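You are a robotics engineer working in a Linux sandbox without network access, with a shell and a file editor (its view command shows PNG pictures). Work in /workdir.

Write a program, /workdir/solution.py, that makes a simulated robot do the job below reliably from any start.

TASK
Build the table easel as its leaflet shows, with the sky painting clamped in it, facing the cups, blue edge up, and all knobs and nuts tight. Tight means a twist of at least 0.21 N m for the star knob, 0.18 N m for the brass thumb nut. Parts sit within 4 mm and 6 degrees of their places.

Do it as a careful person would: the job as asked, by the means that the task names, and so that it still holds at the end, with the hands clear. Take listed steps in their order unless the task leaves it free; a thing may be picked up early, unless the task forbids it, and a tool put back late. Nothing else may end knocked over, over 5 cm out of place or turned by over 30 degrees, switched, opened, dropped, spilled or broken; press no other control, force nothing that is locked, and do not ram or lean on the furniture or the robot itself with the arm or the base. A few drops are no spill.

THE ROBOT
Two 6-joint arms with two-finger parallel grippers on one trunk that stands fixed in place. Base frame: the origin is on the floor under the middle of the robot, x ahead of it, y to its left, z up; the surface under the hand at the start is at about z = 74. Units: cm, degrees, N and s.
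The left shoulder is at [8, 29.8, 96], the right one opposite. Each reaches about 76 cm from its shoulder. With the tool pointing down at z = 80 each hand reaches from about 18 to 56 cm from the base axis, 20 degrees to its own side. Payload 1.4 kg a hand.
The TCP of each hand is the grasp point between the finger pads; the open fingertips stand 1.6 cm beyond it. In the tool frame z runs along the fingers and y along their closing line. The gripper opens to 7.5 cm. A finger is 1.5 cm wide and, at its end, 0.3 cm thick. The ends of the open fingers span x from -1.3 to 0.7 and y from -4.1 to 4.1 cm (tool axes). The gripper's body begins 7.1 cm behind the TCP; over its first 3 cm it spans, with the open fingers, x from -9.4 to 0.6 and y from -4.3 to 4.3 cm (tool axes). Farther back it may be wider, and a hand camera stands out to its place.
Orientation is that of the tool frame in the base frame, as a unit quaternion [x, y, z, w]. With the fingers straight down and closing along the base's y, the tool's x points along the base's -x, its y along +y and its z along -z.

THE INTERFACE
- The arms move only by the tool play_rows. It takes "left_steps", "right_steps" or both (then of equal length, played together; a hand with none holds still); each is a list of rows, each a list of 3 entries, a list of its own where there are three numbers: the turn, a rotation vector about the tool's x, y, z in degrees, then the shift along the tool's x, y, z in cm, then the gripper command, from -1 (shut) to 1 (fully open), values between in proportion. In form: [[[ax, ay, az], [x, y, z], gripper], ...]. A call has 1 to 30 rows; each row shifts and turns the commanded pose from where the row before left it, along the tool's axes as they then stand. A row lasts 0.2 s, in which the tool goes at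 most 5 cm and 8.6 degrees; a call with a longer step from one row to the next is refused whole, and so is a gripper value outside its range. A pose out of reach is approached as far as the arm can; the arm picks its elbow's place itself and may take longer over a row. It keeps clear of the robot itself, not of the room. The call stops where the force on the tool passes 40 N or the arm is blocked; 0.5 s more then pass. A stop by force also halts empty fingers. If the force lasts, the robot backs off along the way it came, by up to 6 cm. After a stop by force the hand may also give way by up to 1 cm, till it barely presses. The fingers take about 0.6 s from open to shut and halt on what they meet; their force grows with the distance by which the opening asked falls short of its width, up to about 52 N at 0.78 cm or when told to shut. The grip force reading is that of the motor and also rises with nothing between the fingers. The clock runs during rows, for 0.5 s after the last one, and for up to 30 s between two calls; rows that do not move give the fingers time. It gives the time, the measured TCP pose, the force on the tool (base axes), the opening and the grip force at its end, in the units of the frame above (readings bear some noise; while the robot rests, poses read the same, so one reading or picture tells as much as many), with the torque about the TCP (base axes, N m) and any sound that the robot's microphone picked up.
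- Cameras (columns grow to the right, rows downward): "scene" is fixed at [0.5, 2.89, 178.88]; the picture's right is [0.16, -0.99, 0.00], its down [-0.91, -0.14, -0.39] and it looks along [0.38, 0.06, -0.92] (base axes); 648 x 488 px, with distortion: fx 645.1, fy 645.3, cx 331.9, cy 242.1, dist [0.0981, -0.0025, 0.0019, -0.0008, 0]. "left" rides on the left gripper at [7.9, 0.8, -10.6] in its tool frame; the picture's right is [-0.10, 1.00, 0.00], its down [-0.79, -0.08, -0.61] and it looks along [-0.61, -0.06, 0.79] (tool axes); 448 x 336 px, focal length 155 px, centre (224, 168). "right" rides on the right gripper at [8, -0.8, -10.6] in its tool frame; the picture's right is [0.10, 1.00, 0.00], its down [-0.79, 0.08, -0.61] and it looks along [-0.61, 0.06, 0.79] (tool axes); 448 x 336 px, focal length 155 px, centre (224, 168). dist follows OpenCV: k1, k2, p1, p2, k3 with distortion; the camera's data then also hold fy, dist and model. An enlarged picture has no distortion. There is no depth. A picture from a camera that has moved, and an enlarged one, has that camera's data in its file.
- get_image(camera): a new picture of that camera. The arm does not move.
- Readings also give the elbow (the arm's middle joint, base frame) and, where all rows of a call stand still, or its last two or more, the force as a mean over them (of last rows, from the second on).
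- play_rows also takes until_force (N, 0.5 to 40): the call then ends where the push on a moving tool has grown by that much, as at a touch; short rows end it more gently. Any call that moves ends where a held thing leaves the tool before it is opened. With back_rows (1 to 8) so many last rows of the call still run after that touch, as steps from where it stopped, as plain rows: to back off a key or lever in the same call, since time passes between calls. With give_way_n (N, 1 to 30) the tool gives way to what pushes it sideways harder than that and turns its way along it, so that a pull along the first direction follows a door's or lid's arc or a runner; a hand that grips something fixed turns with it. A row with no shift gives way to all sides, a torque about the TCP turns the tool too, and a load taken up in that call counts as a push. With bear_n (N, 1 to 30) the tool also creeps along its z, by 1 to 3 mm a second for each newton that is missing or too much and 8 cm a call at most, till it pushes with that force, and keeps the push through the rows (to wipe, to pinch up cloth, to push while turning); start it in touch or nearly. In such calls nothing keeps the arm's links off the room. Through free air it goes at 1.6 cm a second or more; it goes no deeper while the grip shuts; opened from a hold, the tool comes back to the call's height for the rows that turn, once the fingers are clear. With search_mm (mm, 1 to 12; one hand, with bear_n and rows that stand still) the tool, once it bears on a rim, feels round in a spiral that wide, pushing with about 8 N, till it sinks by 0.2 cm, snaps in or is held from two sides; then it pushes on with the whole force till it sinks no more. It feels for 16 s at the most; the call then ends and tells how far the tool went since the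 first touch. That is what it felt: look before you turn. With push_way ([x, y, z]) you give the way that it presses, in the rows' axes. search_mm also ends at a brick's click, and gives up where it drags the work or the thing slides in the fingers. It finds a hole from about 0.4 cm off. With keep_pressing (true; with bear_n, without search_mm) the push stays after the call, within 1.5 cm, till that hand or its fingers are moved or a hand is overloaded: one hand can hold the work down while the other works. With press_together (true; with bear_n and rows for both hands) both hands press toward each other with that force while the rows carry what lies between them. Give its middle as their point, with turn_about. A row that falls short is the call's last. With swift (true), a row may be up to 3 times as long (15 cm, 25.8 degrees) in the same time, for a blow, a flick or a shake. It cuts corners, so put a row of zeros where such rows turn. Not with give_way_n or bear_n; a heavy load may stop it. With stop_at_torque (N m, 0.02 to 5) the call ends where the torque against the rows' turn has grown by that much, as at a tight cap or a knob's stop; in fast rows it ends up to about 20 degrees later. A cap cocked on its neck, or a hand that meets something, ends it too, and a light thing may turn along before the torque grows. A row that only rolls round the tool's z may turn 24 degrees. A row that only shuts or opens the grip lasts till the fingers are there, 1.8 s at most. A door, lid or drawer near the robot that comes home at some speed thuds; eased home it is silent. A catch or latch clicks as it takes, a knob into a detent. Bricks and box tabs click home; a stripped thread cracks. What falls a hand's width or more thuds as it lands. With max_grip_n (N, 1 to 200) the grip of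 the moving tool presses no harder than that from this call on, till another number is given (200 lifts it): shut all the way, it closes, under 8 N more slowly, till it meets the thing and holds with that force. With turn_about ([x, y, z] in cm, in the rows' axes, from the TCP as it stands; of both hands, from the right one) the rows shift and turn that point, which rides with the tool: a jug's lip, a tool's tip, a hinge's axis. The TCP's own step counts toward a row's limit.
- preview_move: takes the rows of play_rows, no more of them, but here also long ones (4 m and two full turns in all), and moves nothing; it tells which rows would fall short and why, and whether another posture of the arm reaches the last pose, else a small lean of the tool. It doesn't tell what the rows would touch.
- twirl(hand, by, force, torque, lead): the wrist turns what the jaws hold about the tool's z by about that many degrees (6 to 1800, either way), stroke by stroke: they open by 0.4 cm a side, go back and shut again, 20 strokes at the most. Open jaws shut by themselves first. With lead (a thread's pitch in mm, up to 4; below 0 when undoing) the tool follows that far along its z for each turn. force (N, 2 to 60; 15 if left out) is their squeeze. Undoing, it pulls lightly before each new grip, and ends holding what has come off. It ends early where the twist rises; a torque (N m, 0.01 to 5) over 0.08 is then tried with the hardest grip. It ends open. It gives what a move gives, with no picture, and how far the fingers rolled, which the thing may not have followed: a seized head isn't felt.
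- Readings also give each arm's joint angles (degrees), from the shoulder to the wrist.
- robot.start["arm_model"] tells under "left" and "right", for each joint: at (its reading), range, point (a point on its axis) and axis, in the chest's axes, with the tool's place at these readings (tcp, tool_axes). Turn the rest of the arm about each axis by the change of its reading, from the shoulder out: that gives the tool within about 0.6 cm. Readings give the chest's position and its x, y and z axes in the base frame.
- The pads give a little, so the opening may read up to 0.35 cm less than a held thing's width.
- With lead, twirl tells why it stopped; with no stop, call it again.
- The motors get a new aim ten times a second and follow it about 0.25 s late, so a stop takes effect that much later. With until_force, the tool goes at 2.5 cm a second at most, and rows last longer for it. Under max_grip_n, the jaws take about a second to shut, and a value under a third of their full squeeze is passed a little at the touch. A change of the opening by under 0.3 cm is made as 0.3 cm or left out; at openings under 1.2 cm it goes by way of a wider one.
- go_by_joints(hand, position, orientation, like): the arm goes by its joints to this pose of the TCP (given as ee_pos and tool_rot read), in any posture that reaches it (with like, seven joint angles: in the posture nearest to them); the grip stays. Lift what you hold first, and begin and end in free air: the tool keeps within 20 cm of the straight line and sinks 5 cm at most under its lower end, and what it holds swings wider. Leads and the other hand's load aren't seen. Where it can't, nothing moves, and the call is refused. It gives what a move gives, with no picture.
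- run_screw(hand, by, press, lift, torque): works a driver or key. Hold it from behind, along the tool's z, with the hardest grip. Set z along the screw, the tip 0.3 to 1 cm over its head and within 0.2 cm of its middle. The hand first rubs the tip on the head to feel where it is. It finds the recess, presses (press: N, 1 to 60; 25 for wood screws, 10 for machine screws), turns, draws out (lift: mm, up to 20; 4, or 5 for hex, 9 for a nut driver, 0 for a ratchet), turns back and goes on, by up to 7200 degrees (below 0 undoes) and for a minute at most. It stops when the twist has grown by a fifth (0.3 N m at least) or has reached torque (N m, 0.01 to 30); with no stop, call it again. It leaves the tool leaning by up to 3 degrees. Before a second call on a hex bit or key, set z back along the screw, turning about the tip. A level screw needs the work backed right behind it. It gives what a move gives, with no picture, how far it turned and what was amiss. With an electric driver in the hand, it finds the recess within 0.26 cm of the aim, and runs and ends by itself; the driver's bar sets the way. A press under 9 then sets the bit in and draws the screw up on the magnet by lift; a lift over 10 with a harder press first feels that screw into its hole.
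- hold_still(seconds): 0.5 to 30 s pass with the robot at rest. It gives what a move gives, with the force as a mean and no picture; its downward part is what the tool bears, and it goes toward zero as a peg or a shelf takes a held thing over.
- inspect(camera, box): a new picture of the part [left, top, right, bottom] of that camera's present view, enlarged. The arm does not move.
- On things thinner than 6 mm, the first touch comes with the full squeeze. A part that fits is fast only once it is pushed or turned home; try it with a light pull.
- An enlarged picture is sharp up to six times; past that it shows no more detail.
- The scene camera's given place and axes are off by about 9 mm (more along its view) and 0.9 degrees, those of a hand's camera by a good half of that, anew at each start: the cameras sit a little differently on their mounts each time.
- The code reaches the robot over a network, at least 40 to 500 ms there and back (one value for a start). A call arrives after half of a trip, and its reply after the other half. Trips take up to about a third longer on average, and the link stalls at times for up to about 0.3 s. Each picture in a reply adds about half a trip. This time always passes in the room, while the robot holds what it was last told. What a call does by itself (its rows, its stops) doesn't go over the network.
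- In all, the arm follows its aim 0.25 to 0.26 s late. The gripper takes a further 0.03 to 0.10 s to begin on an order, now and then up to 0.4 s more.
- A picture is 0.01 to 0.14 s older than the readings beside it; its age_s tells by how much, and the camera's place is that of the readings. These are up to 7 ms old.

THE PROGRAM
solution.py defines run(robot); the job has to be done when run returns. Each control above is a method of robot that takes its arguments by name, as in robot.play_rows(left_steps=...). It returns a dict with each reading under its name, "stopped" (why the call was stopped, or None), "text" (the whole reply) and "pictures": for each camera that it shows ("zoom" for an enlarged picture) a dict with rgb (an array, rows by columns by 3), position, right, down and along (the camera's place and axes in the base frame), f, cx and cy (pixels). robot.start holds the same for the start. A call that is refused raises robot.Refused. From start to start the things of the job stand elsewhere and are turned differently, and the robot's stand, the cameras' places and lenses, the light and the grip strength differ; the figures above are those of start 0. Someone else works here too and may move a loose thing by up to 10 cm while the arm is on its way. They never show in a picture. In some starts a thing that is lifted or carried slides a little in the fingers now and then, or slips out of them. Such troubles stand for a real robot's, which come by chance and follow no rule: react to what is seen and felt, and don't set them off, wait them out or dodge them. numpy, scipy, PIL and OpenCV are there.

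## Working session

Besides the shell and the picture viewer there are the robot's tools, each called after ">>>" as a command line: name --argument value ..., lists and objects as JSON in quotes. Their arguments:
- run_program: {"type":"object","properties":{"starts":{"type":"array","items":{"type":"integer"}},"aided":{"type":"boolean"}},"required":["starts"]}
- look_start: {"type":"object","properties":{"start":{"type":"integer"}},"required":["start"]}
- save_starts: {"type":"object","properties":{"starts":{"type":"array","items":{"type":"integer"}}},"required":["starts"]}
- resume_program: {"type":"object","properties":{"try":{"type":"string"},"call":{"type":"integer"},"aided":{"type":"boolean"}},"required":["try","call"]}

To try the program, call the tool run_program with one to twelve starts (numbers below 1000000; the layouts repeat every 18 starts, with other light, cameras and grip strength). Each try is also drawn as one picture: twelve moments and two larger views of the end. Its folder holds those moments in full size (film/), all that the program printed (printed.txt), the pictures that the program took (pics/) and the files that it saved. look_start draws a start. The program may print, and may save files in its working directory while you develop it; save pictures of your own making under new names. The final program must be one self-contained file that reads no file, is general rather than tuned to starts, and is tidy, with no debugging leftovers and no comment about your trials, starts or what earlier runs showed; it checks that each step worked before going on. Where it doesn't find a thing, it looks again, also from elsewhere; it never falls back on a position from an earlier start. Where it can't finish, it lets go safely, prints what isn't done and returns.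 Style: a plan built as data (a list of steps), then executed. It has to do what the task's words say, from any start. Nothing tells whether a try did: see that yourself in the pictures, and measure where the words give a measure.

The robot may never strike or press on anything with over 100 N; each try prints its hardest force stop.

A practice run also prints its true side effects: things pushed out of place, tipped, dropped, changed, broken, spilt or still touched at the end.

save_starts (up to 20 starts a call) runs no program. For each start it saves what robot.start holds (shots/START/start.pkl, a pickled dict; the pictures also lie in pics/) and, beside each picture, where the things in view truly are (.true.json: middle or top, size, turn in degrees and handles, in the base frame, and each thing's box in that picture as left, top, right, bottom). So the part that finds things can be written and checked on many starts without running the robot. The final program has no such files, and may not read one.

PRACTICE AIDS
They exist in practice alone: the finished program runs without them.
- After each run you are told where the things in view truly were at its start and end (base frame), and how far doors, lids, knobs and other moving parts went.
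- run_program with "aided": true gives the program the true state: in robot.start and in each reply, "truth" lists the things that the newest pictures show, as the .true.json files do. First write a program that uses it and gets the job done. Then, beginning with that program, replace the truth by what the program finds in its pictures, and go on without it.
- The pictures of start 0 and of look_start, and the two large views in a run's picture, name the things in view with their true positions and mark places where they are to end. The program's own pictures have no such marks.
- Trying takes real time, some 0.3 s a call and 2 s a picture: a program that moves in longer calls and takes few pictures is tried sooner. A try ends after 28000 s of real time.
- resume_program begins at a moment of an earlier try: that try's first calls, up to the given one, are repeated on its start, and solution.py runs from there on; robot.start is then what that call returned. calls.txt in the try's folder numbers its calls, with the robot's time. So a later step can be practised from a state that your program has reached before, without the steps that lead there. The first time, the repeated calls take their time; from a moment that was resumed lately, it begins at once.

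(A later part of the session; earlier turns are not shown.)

>>> run_program --starts '[9]'

```text
start 9: the program ran to its end; ended at 1 s after 4 calls; force stops 0; side effects: none; picture: runs/003_start9/film.png
truly, at the start (base frame, cm): easel base middle [44.1, 16.3, 77.5], turned -88.0 degrees; foot beam middle [26.5, 17.3, 75.8], turned -86.0 degrees; easel upright middle [40.6, 33.0, 74.9], turned -90.0 degrees; ledge peg middle [32.1, 15.0, 76.4], turned 45.0 degrees; dipper cup middle [26.2, -19.7, 75.7], turned -12.0 degrees; easel upright middle [40.1, 36.8, 74.9], turned -92.0 degrees; ledge peg middle [58.9, -1.5, 76.4], turned -20.0 degrees; dipper cup middle [37.7, -21.5, 75.7], turned 152.0 degrees; canvas ledge middle [38.3, 48.4, 76.0], turned 11.0 degrees; sky painting middle [67.2, -7.0, 81.3], turned -117.0 degrees; top clamp middle [48.9, -10.1, 75.1], turned -71.0 degrees; head rail middle [27.8, -8.7, 74.6], turned -95.0 degrees; star knob middle [39.3, -2.3, 74.7], turned 93.0 degrees; brass thumb nut middle [56.7, 3.9, 74.7], turned 119.0 degrees; star knob middle [60.2, -20.2, 74.7], turned -136.0 degrees; brass thumb nut middle [56.8, 37.5, 74.7], turned 68.0 degrees
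truly, at the end (base frame, cm): easel base middle [44.1, 16.3, 77.5], turned -88.0 degrees; foot beam middle [26.5, 17.3, 75.8], turned -86.0 degrees; easel upright middle [40.6, 33.0, 74.9], turned -90.0 degrees; ledge peg middle [32.1, 15.0, 76.4], turned 45.0 degrees; dipper cup middle [26.2, -19.7, 75.7], turned -12.0 degrees; easel upright middle [40.1, 36.8, 74.9], turned -92.0 degrees; ledge peg middle [58.9, -1.5, 76.4], turned -20.0 degrees; dipper cup middle [37.7, -21.5, 75.7], turned 152.0 degrees; canvas ledge middle [38.3, 48.4, 76.0], turned 11.0 degrees; sky painting middle [67.2, -7.0, 81.3], turned -117.0 degrees; top clamp middle [48.9, -10.1, 75.1], turned -71.0 degrees; head rail middle [27.8, -8.7, 74.6], turned -95.0 degrees; star knob middle [39.3, -2.3, 74.7], turned 93.0 degrees; brass thumb nut middle [56.7, 3.9, 74.7], turned 119.0 degrees; star knob middle [60.2, -20.2, 74.7], turned -136.0 degrees; brass thumb nut middle [56.8, 37.5, 74.7], turned 68.0 degrees
5.44 times; it has an f, cx and cy of its own
{'position': array([ -5.35,  25.6 , 208.79]), 'right': array([-0.2344, -0.9721,  0.    ]), 'down': array([-0.8962,  0.2161, -0.3874]), 'along': array([ 0.3766, -0.0908, -0.9219]), 'f': 3512.1, 'cx': 1221.7, 'cy': 929.2, 'age_s': 0.071, 'rgb': (488, 648, 3)}
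5.01 times; it has an f, cx and cy of its own
{'position': array([ -5.35,  25.6 , 208.79]), 'right': array([-0.2344, -0.9721,  0.    ]), 'down': array([-0.8962,  0.2161, -0.3874]), 'along': array([ 0.3766, -0.0908, -0.9219]), 'f': 3232.4, 'cx': 632.2, 'cy': 889.5, 'age_s': 0.09, 'rgb': (488, 648, 3)}
5.16 times; it has an f, cx and cy of its own
{'position': array([ -5.35,  25.6 , 208.79]), 'right': array([-0.2344, -0.9721,  0.    ]), 'down': array([-0.8962,  0.2161, -0.3874]), 'along': array([ 0.3766, -0.0908, -0.9219]), 'f': 3327.1, 'cx': 1150.4, 'cy': 652.0, 'age_s': 0.099, 'rgb': (488, 648, 3)}
5.15 times; it has an f, cx and cy of its own
{'position': array([ -5.35,  25.6 , 208.79]), 'right': array([-0.2344, -0.9721,  0.    ]), 'down': array([-0.8962,  0.2161, -0.3874]), 'along': array([ 0.3766, -0.0908, -0.9219]), 'f': 3324.3, 'cx': 615.9, 'cy': 678.3, 'age_s': 0.108, 'rgb': (488, 648, 3)}
```

```bash
cd /workdir; ls -R runs/003_start9; cat runs/003_start9/calls.txt; python3 -c "
from PIL import Image
import glob
f=sorted(glob.glob('runs/003_start9/pics/*zoom*.png'))
W=Image.new('RGB',(648*2,488*2))
for i,p in enumerate(f): W.paste(Image.open(p),((i%2)*648,(i//2)*488))
W.save('tmp/a.png')"
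```

```text
runs/003_start9:
calls.txt
film
film.png
pics
printed.txt
solution.py

runs/003_start9/film:
00_0s.png
01_0s.png
02_0s.png
03_0s.png
04_0s.png
05_0s.png
06_1s.png
07_1s.png
08_1s.png
09_1s.png
10_1s.png
11_1s.png

runs/003_start9/pics:
000_left.json
000_left.png
000_right.json
000_right.png
000_scene.json
000_scene.png
001_zoom.json
001_zoom.png
002_zoom.json
002_zoom.png
003_zoom.json
003_zoom.png
004_zoom.json
004_zoom.png
1 0.1 s inspect
2 0.3 s inspect
3 0.5 s inspect
4 0.7 s inspect
```

View /workdir/tmp/a.png

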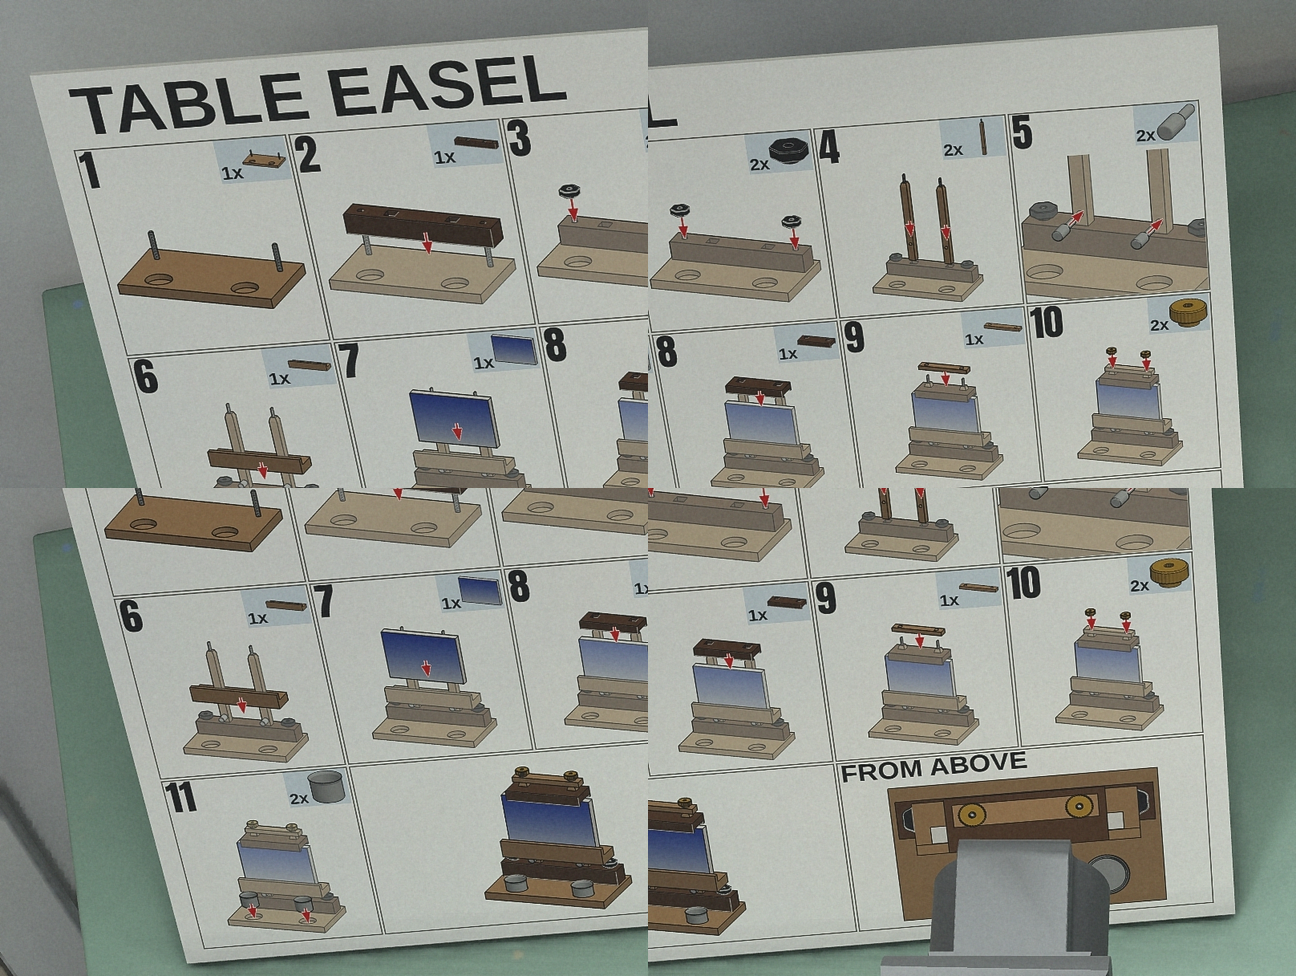

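```bash
cd /workdir; cat > solution.py <<'EOF'
def run(robot):
    # start 16
    for b in [(205,75,313,156),(140,95,248,176),(55,200,163,281),(115,170,223,251),(170,140,278,221),(215,165,323,246),(150,210,258,291),(100,245,208,326),
     (185,310,325,415),(225,270,333,351),(290,310,398,391),(295,215,440,325),(390,235,530,355),(290,135,398,216),(430,160,538,241),(260,200,368,281)]:
        r=robot.inspect(camera='scene',box=list(b))
EOF
cat > mont.py <<'EOF'
import sys,glob
from PIL import Image, ImageDraw
def mont(files,out,cols=3,scale=1.0):
    ims=[Image.open(f).convert('RGB') for f in files]
    w=int(max(i.width for i in ims)*scale);h=int(max(i.height for i in ims)*scale)
    rows=(len(ims)+cols-1)//cols
    W=Image.new('RGB',(w*cols,h*rows))
    for k,(im,f) in enumerate(zip(ims,files)):
        if scale!=1: im=im.resize((int(im.width*scale),int(im.height*scale)),Image.LANCZOS)
        d=ImageDraw.Draw(im); d.text((3,3),f.split('/')[-1],fill=(255,255,0))
        W.paste(im,((k%cols)*w,(k//cols)*h))
    W.save(out)
if __name__=='__main__':
    mont(sys.argv[4:],sys.argv[1],int(sys.argv[2]),float(sys.argv[3]))
EOF
```

```text
(no output)
```

>>> run_program --starts '[16]'

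```text
start 16: the program ran to its end; ended at 6 s after 16 calls; force stops 0; side effects: none; picture: runs/004_start16/film.png
truly, at the start (base frame, cm): easel base middle [38.7, 16.4, 77.5], turned -84.0 degrees; foot beam middle [23.2, 15.3, 75.8], turned -81.0 degrees; easel upright middle [37.4, 33.3, 74.9], turned -89.0 degrees; ledge peg middle [54.8, 1.9, 76.4], turned -58.0 degrees; dipper cup middle [30.1, -13.6, 75.7], turned 87.0 degrees; easel upright middle [37.9, 38.3, 74.9], turned -88.0 degrees; ledge peg middle [57.1, 8.3, 76.4], turned -124.0 degrees; dipper cup middle [32.7, -24.5, 75.7], turned 99.0 degrees; canvas ledge middle [39.3, 46.1, 76.0], turned 11.0 degrees; sky painting middle [49.9, -13.1, 81.3], turned -83.0 degrees; top clamp middle [39.4, -6.6, 75.1], turned -97.0 degrees; head rail middle [22.8, -7.7, 74.6], turned -82.0 degrees; star knob middle [51.8, 7.8, 74.7], turned 69.0 degrees; brass thumb nut middle [46.6, -0.4, 74.7], turned 74.0 degrees; star knob middle [31.2, -6.4, 74.7], turned -37.0 degrees; brass thumb nut middle [65.4, 1.5, 74.7], turned 169.0 degrees
truly, at the end (base frame, cm): easel base middle [38.7, 16.4, 77.5], turned -84.0 degrees; foot beam middle [23.2, 15.3, 75.8], turned -81.0 degrees; easel upright middle [37.4, 33.3, 74.9], turned -89.0 degrees; ledge peg middle [54.8, 1.9, 76.4], turned -58.0 degrees; dipper cup middle [30.1, -13.6, 75.7], turned 87.0 degrees; easel upright middle [37.9, 38.3, 74.9], turned -88.0 degrees; ledge peg middle [57.1, 8.3, 76.4], turned -124.0 degrees; dipper cup middle [32.7, -24.5, 75.7], turned 99.0 degrees; canvas ledge middle [39.3, 46.1, 76.0], turned 11.0 degrees; sky painting middle [49.9, -13.1, 81.3], turned -83.0 degrees; top clamp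 middle [39.4, -6.6, 75.1], turned -97.0 degrees; head rail middle [22.8, -7.7, 74.6], turned -82.0 degrees; star knob middle [51.8, 7.8, 74.7], turned 69.0 degrees; brass thumb nut middle [46.6, -0.4, 74.7], turned 74.0 degrees; star knob middle [31.2, -6.4, 74.7], turned -37.0 degrees; brass thumb nut middle [65.4, 1.5, 74.7], turned 169.0 degrees
```

```bash
cd /workdir; d=$(ls -d runs/* | tail -1); f=($(ls $d/pics/*zoom.png)); python3 mont.py tmp/a.png 3 1 ${f[@]:0:8};  python3 mont.py tmp/b.png 3 1 ${f[@]:8:8}
```

```text
(no output)
```

View /workdir/tmp/a.png

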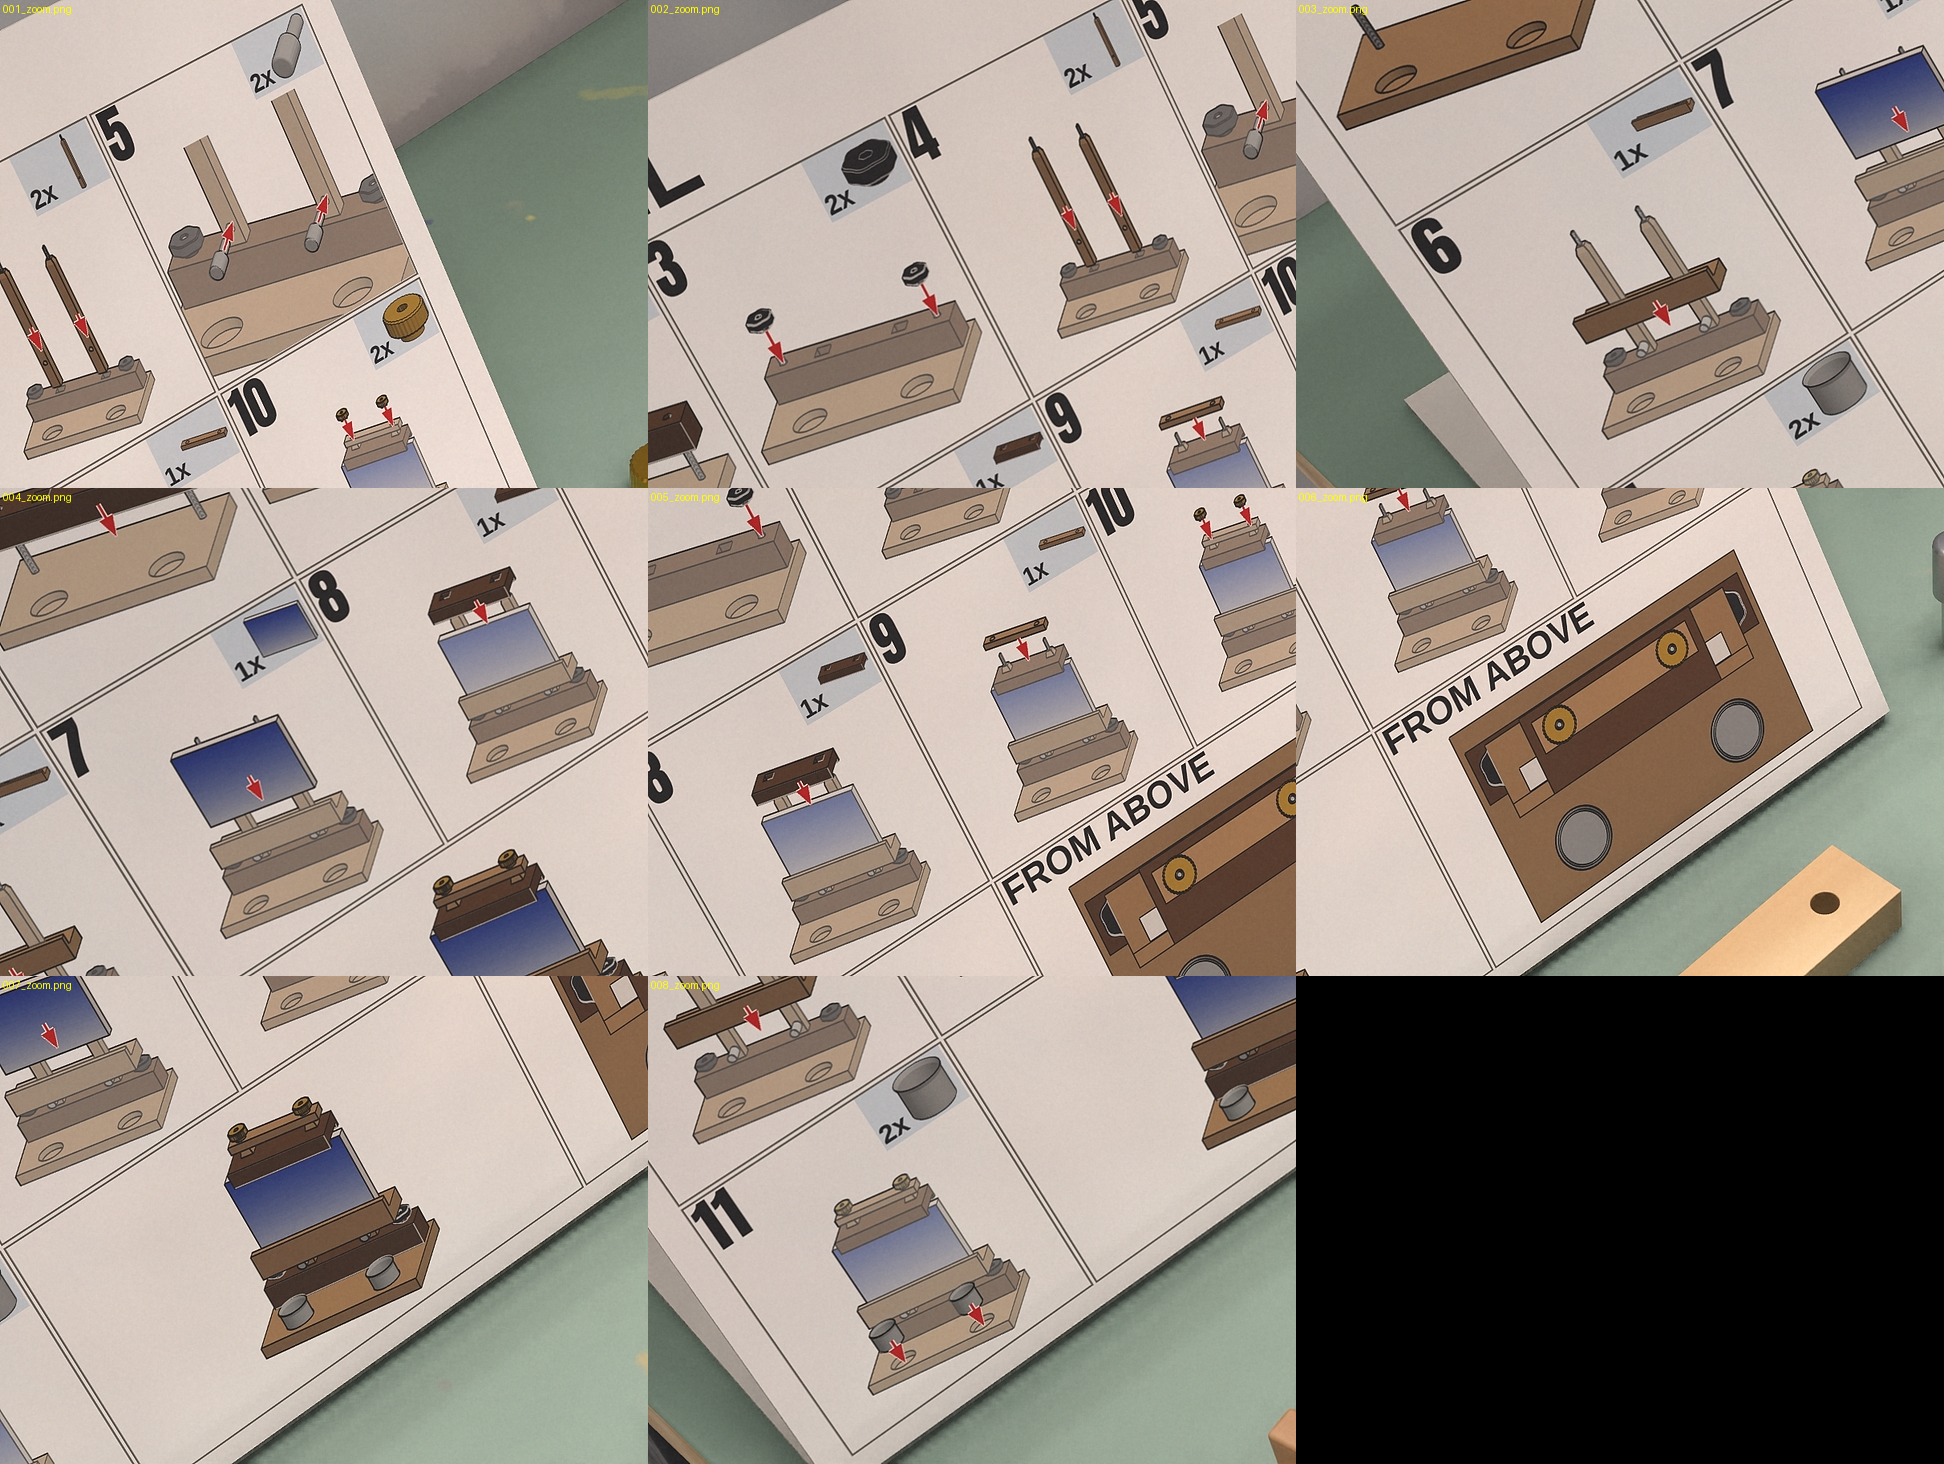

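View /workdir/tmp/b.png

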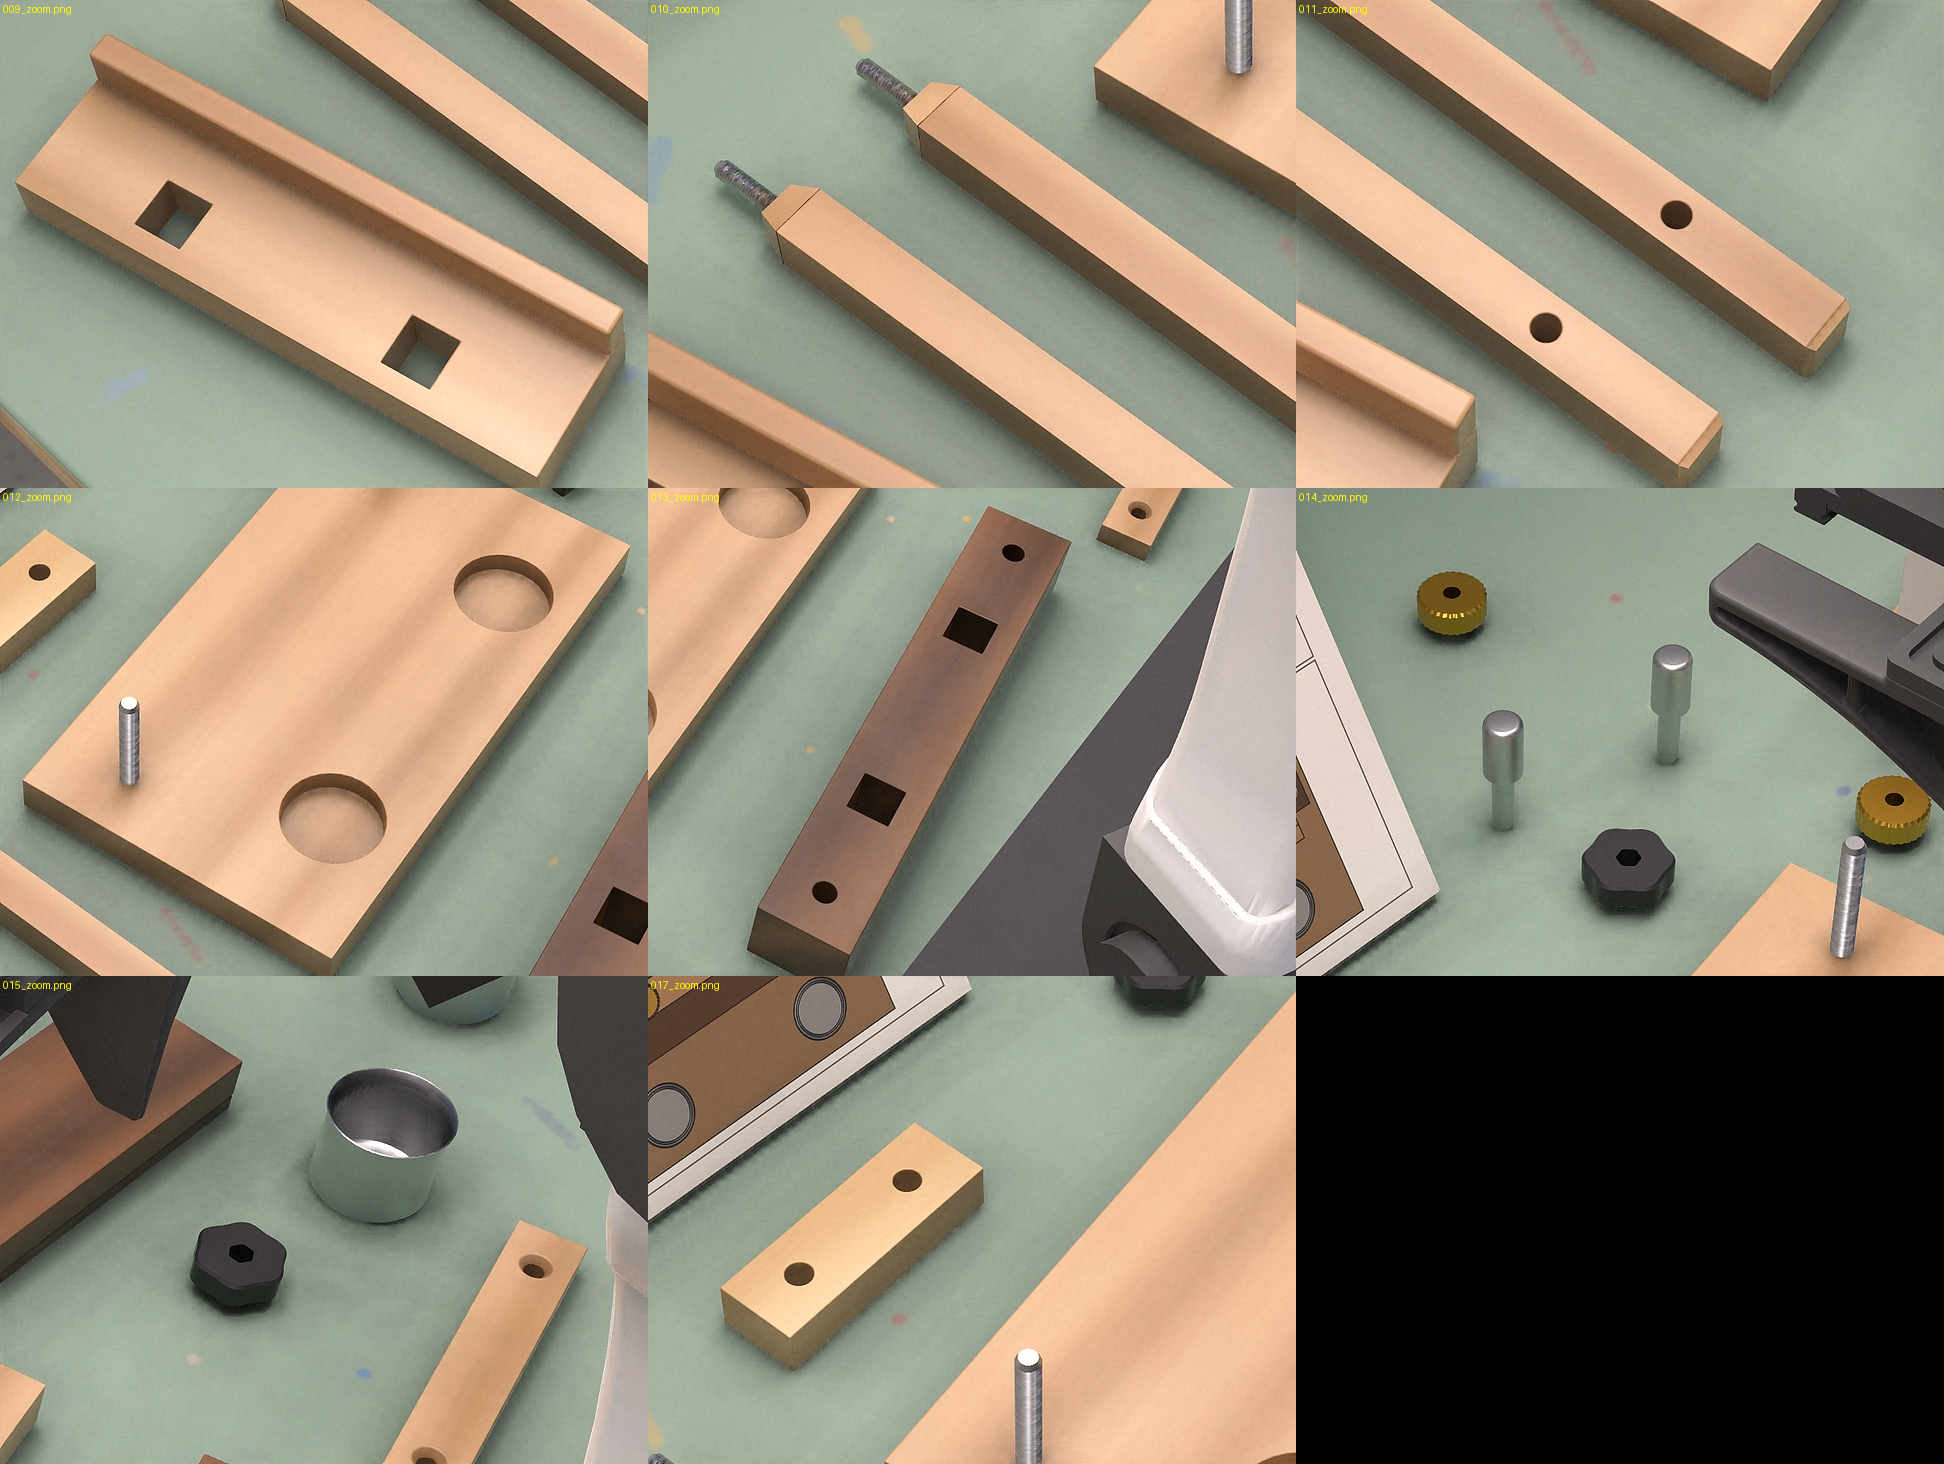

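```bash
cd /workdir
cat > t1.py <<'EOF'
import pickle,numpy as np
from scipy.spatial.transform import Rotation as Rot
np.set_printoptions(precision=3,suppress=True,linewidth=160)
for side in ['left','right']:
  for s in [0,1,2,3]:
    m=pickle.load(open(f'shots/{s}/start.pkl','rb'))['arm_model'][side]
    idx=[0,1,3,4,5,6]
    at=np.array(m['at'])[idx];P=np.array(m['point'])[idx];A=np.array(m['axis'])[idx]
    A/=np.linalg.norm(A,axis=1)[:,None]
    tcp=np.array(m['tcp']);R=np.array(m['tool_axes']).T
    q=np.array([0,0,90,90,90,0.])
    for i in range(6):
        r=Rot.from_rotvec(A[i]*np.radians(q[i]-at[i])).as_matrix()
        P[i+1:]=(P[i+1:]-P[i])@r.T+P[i];A[i+1:]=A[i+1:]@r.T
        tcp=r@(tcp-P[i])+P[i];R=r@R
    print(side,s,P.round(2).tolist(),tcp); 
  print(A,R)
EOF
python3 t1.py
```

```text
left 0 [[6.0, 30.0, -4.09], [8.0, 29.99, 0.0], [7.99, 30.0, 26.4], [32.5, 30.0, 32.4], [36.45, 30.0, 25.01], [32.5, 30.0, 21.47]] [28.099 30.     8.376]
left 1 [[6.0, 30.0, -4.09], [8.01, 30.0, -0.0], [8.0, 30.0, 26.4], [32.49, 30.0, 32.4], [36.45, 30.0, 25.0], [32.5, 30.0, 21.47]] [28.101 30.003  8.367]
left 2 [[6.0, 30.0, -4.09], [8.0, 30.0, 0.0], [8.0, 30.0, 26.4], [32.5, 30.0, 32.4], [36.45, 30.0, 25.0], [32.5, 29.99, 21.47]] [28.105 30.     8.369]
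left 3 [[6.0, 30.0, -4.09], [8.0, 30.0, 0.0], [8.0, 30.0, 26.4], [32.5, 30.0, 32.4], [36.45, 30.0, 25.0], [32.5, 30.0, 21.47]] [28.098 30.006  8.372]
[[ 0.  0. -1.]
 [-0.  1.  0.]
 [-0.  1.  0.]
 [-0.  1.  0.]
 [ 1.  0.  0.]
 [-0.  0.  1.]] [[-1. -0.  0.]
 [-0.  1. -0.]
 [-0. -0. -1.]]
right 0 [[6.0, -30.0, -4.09], [8.01, -30.0, 0.0], [8.0, -29.99, 26.4], [32.5, -30.0, 32.41], [36.45, -30.0, 25.0], [32.5, -30.0, 21.48]] [ 28.101 -30.001   8.367]
right 1 [[6.0, -30.0, -4.09], [8.0, -30.0, 0.0], [7.99, -30.0, 26.4], [32.5, -30.0, 32.4], [36.45, -30.0, 25.0], [32.5, -30.0, 21.47]] [ 28.096 -30.002   8.375]
right 2 [[6.0, -30.0, -4.09], [8.0, -30.0, 0.0], [8.0, -30.0, 26.4], [32.51, -30.0, 32.4], [36.46, -30.0, 25.0], [32.5, -30.0, 21.47]] [ 28.1   -29.999   8.37 ]
right 3 [[6.0, -30.0, -4.09], [8.0, -30.0, 0.0], [8.0, -29.99, 26.4], [32.51, -30.0, 32.4], [36.46, -30.0, 25.0], [32.5, -30.0, 21.47]] [ 28.097 -29.994   8.37 ]
[[ 0.  0.  1.]
 [-0.  1.  0.]
 [-0.  1.  0.]
 [-0.  1.  0.]
 [-1. -0.  0.]
 [-0.  0. -1.]] [[-1. -0. -0.]
 [-0.  1.  0.]
 [ 0.  0. -1.]]
```

```bash
cd /workdir; mkdir -p src; cat > solution.py <<'EOF'
import numpy as np, pickle, time
def run(robot):
    def show(tag,r,h='left'):
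        print(tag,r['time'],r[h+'_ee_pos'],r[h+'_tool_rot'],r[h+'_joint angles'],r[h+'_wrist_force'],r[h+'_torque'],r['stopped'],list(r['pictures']))
    show('start',robot.start)
    r=robot.play_rows(left_steps=[[[0,0,0],[0,0,0],1]]); print(r['text']); print(r.keys())
    for i in range(2):
        r=robot.play_rows(left_steps=[[[0,0,0],[0,0,0],1]]); show('zero',r)
    r=robot.play_rows(left_steps=[[[0,0,0],[-1,0,1],1]]*10); show('go',r)
    for i in range(3):
        r=robot.play_rows(left_steps=[[[0,0,0],[0,0,0],1]]); show('zero',r)
    for ax in range(3):
      for sg in [1,1,1,1,1,1,-1,-1,-1,-1,-1,-1]:
        d=[0,0,0]; d[ax]=0.2*sg
        r=robot.play_rows(left_steps=[[[0,0,0],d,1]]); show(f'ax{ax} {sg}',r)
    for ax in range(3):
      for sg in [1,1,1,1,-1,-1,-1,-1]:
        d=[0,0,0]; d[ax]=1*sg
        r=robot.play_rows(left_steps=[[d,[0,0,0],1]]); show(f'rot{ax} {sg}',r)
    r=robot.get_image(camera='left'); print(r['text'])
    r=robot.inspect(camera='left',box=[124,120,324,270]); print(r['text'],r.keys())
    for g in [0,-0.5,-1]:
        r=robot.play_rows(left_steps=[[[0,0,0],[0,0,0],g]]); show('g',r); print(r['left_finger_gap'])
        r=robot.inspect(camera='left',box=[124,120,324,270])
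    print(robot.preview_move(left_steps=[[[0,0,0],[0,0,-20],1]])['text'])
    r=robot.go_by_joints(hand='left',position=[40,30,95],orientation=[0,1,0,0]); print(r['text'])
    r=robot.hold_still(seconds=1); print(r['text'])
EOF
```

```text
(no output)
```

>>> run_program --starts '[0]'

```text
start 0: the program ran to its end; ended at 89 s after 78 calls; force stops 0; side effects: none; picture: runs/005_start0/film.png
truly, at the start (base frame, cm): easel base middle [33.2, 14.8, 77.5], turned -94.0 degrees; foot beam middle [17.6, 14.1, 75.8], turned -91.0 degrees; easel upright middle [28.0, 32.2, 74.9], turned -88.0 degrees; ledge peg middle [22.4, 20.0, 76.4], turned 104.0 degrees; dipper cup middle [17.8, -2.4, 75.7], turned -95.0 degrees; easel upright middle [28.3, 37.6, 74.9], turned -85.0 degrees; ledge peg middle [22.4, 24.3, 76.4], turned -16.0 degrees; dipper cup middle [59.1, -2.0, 75.7], turned 117.0 degrees; canvas ledge middle [29.2, 48.8, 76.0], turned -168.0 degrees; sky painting middle [44.1, -16.2, 81.3], turned -86.0 degrees; top clamp middle [32.9, -9.6, 75.1], turned -87.0 degrees; head rail middle [23.8, -7.6, 74.6], turned 86.0 degrees; star knob middle [27.3, -26.1, 74.7], turned 91.0 degrees; brass thumb nut middle [46.2, 35.2, 74.7], turned 81.0 degrees; star knob middle [33.3, -25.3, 74.7], turned 0.0 degrees; brass thumb nut middle [49.8, 8.3, 74.7], turned -87.0 degrees
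truly, at the end (base frame, cm): easel base middle [33.2, 14.8, 77.5], turned -94.0 degrees; foot beam middle [17.6, 14.1, 75.8], turned -91.0 degrees; easel upright middle [28.0, 32.2, 74.9], turned -88.0 degrees; ledge peg middle [22.4, 20.0, 76.4], turned 104.0 degrees; dipper cup middle [17.8, -2.4, 75.7], turned -95.0 degrees; easel upright middle [28.3, 37.6, 74.9], turned -85.0 degrees; ledge peg middle [22.4, 24.3, 76.4], turned -16.0 degrees; dipper cup middle [59.1, -2.0, 75.7], turned 117.0 degrees; canvas ledge middle [29.2, 48.8, 76.0], turned -168.0 degrees; sky painting middle [44.1, -16.2, 81.3], turned -86.0 degrees; top clamp middle [32.9, -9.6, 75.1], turned -87.0 degrees; head rail middle [23.8, -7.6, 74.6], turned 86.0 degrees; star knob middle [27.3, -26.1, 74.7], turned 91.0 degrees; brass thumb nut middle [46.2, 35.2, 74.7], turned 81.0 degrees; star knob middle [33.3, -25.3, 74.7], turned 0.0 degrees; brass thumb nut middle [49.8, 8.3, 74.7], turned -87.0 degrees
, 62.8, 90.3, 2.0] [-0.8, 0.3, 0.3] [-0.01, -0.01, -0.04] None []
rot2 -1 77.9 [44.46, 27.44, 86.51] [0.004, 1.0, 0.003, -0.003] [3.6, 38.9, 0.0, 78.6, 62.8, 90.3, 3.2] [0.2, -0.7, -0.2] [-0.01, -0.02, -0.03] None []
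taken
2.24 times; it has an f, cx and cy of its own dict_keys(['stopped', 'text', '2.24 times; it has an f, cx and cy of its own', 'pictures'])
g 80.5 [44.45, 27.42, 86.53] [0.004, 1.0, 0.003, -0.003] [3.6, 38.9, 0.0, 78.6, 62.9, 90.3, 3.1] [-0.3, 0.3, -0.4] [-0.01, 0.0, -0.03] None []
3.8
g 82.5 [44.45, 27.43, 86.53] [0.002, 1.0, 0.003, -0.003] [3.6, 38.9, 0.0, 78.6, 62.9, 90.3, 3.4] [-0.1, -1.2, 0.0] [0.02, -0.01, -0.04] None []
1.9
g 84.5 [44.46, 27.42, 86.53] [0.002, 1.0, 0.003, -0.003] [3.6, 38.9, 0.0, 78.6, 62.9, 90.3, 3.3] [-0.5, -0.5, 0.8] [-0.02, 0.04, 0.01] None []
0.0
left hand would fall short: row 1 (row 1: joint 4 at its end (1 is at the shoulder); short by 8.7 cm and 0.0 degrees; no clear posture reaches the last pose from here; it does with the tool turned by [0.0, -15.0, 0.0] degrees about the base axes)
time: 86.8
left_ee_pos: [40.19, 30.03, 94.87]
left_tool_rot: [-0.001, 1.0, 0.001, 0.004]
left_wrist_force: [5.5, 0.1, 0.7]
left_torque: [0.05, -0.03, 0.02]
left_finger_gap: 0.0
left_grasp_force: 39.5
left_joint angles: [0.0, 25.2, 0.0, 80.7, 73.7, 90.1, 0.1]
left_elbow: [19.19, 30.01, 119.92]
right_ee_pos: [25.84, -8.69, 100.78]
right_tool_rot: [-0.003, 1.0, 0.005, 0.0]
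right_wrist_force: [-0.9, -1.1, -0.6]
right_torque: [0.03, 0.02, 0.03]
right_finger_gap: 7.49
right_grasp_force: 0.1
right_joint angles: [41.1, 11.0, 0.0, 86.1, 82.5, 89.6, 40.8]
right_elbow: [11.3, -25.39, 121.9]
chest position: [-0.02, -0.01, 96.0]
chest axes: [[1.0, 0.0, 0.0], [0.0, 1.0, 0.0], [0.0, 0.0, 1.0]]
time: 88.7
left_ee_pos: [40.14, 30.08, 94.86]
left_tool_rot: [-0.001, 1.0, 0.001, 0.003]
left_wrist_force: [3.6, -0.7, -0.6]
left_mean force: [3.65, -0.15, 0.68]
left_torque: [0.03, -0.06, 0.0]
left_finger_gap: 0.0
left_grasp_force: 40.5
left_joint angles: [-0.1, 25.1, 0.0, 80.9, 73.7, 90.1, 0.0]
left_elbow: [19.19, 30.01, 119.92]
right_ee_pos: [25.85, -8.7, 100.79]
right_tool_rot: [-0.003, 1.0, 0.005, 0.0]
right_wrist_force: [1.2, -0.8, 0.6]
right_mean force: [-0.13, 0.04, 0.11]
right_torque: [0.05, 0.01, 0.02]
right_finger_gap: 7.49
right_grasp_force: 0.0
right_joint angles: [41.1, 11.0, 0.0, 86.1, 82.5, 89.6, 40.8]
right_elbow: [11.3, -25.39, 121.9]
chest position: [-0.02, -0.01, 96.0]
chest axes: [[1.0, 0.0, 0.0], [0.0, 1.0, 0.0], [0.0, 0.0, 1.0]]
```

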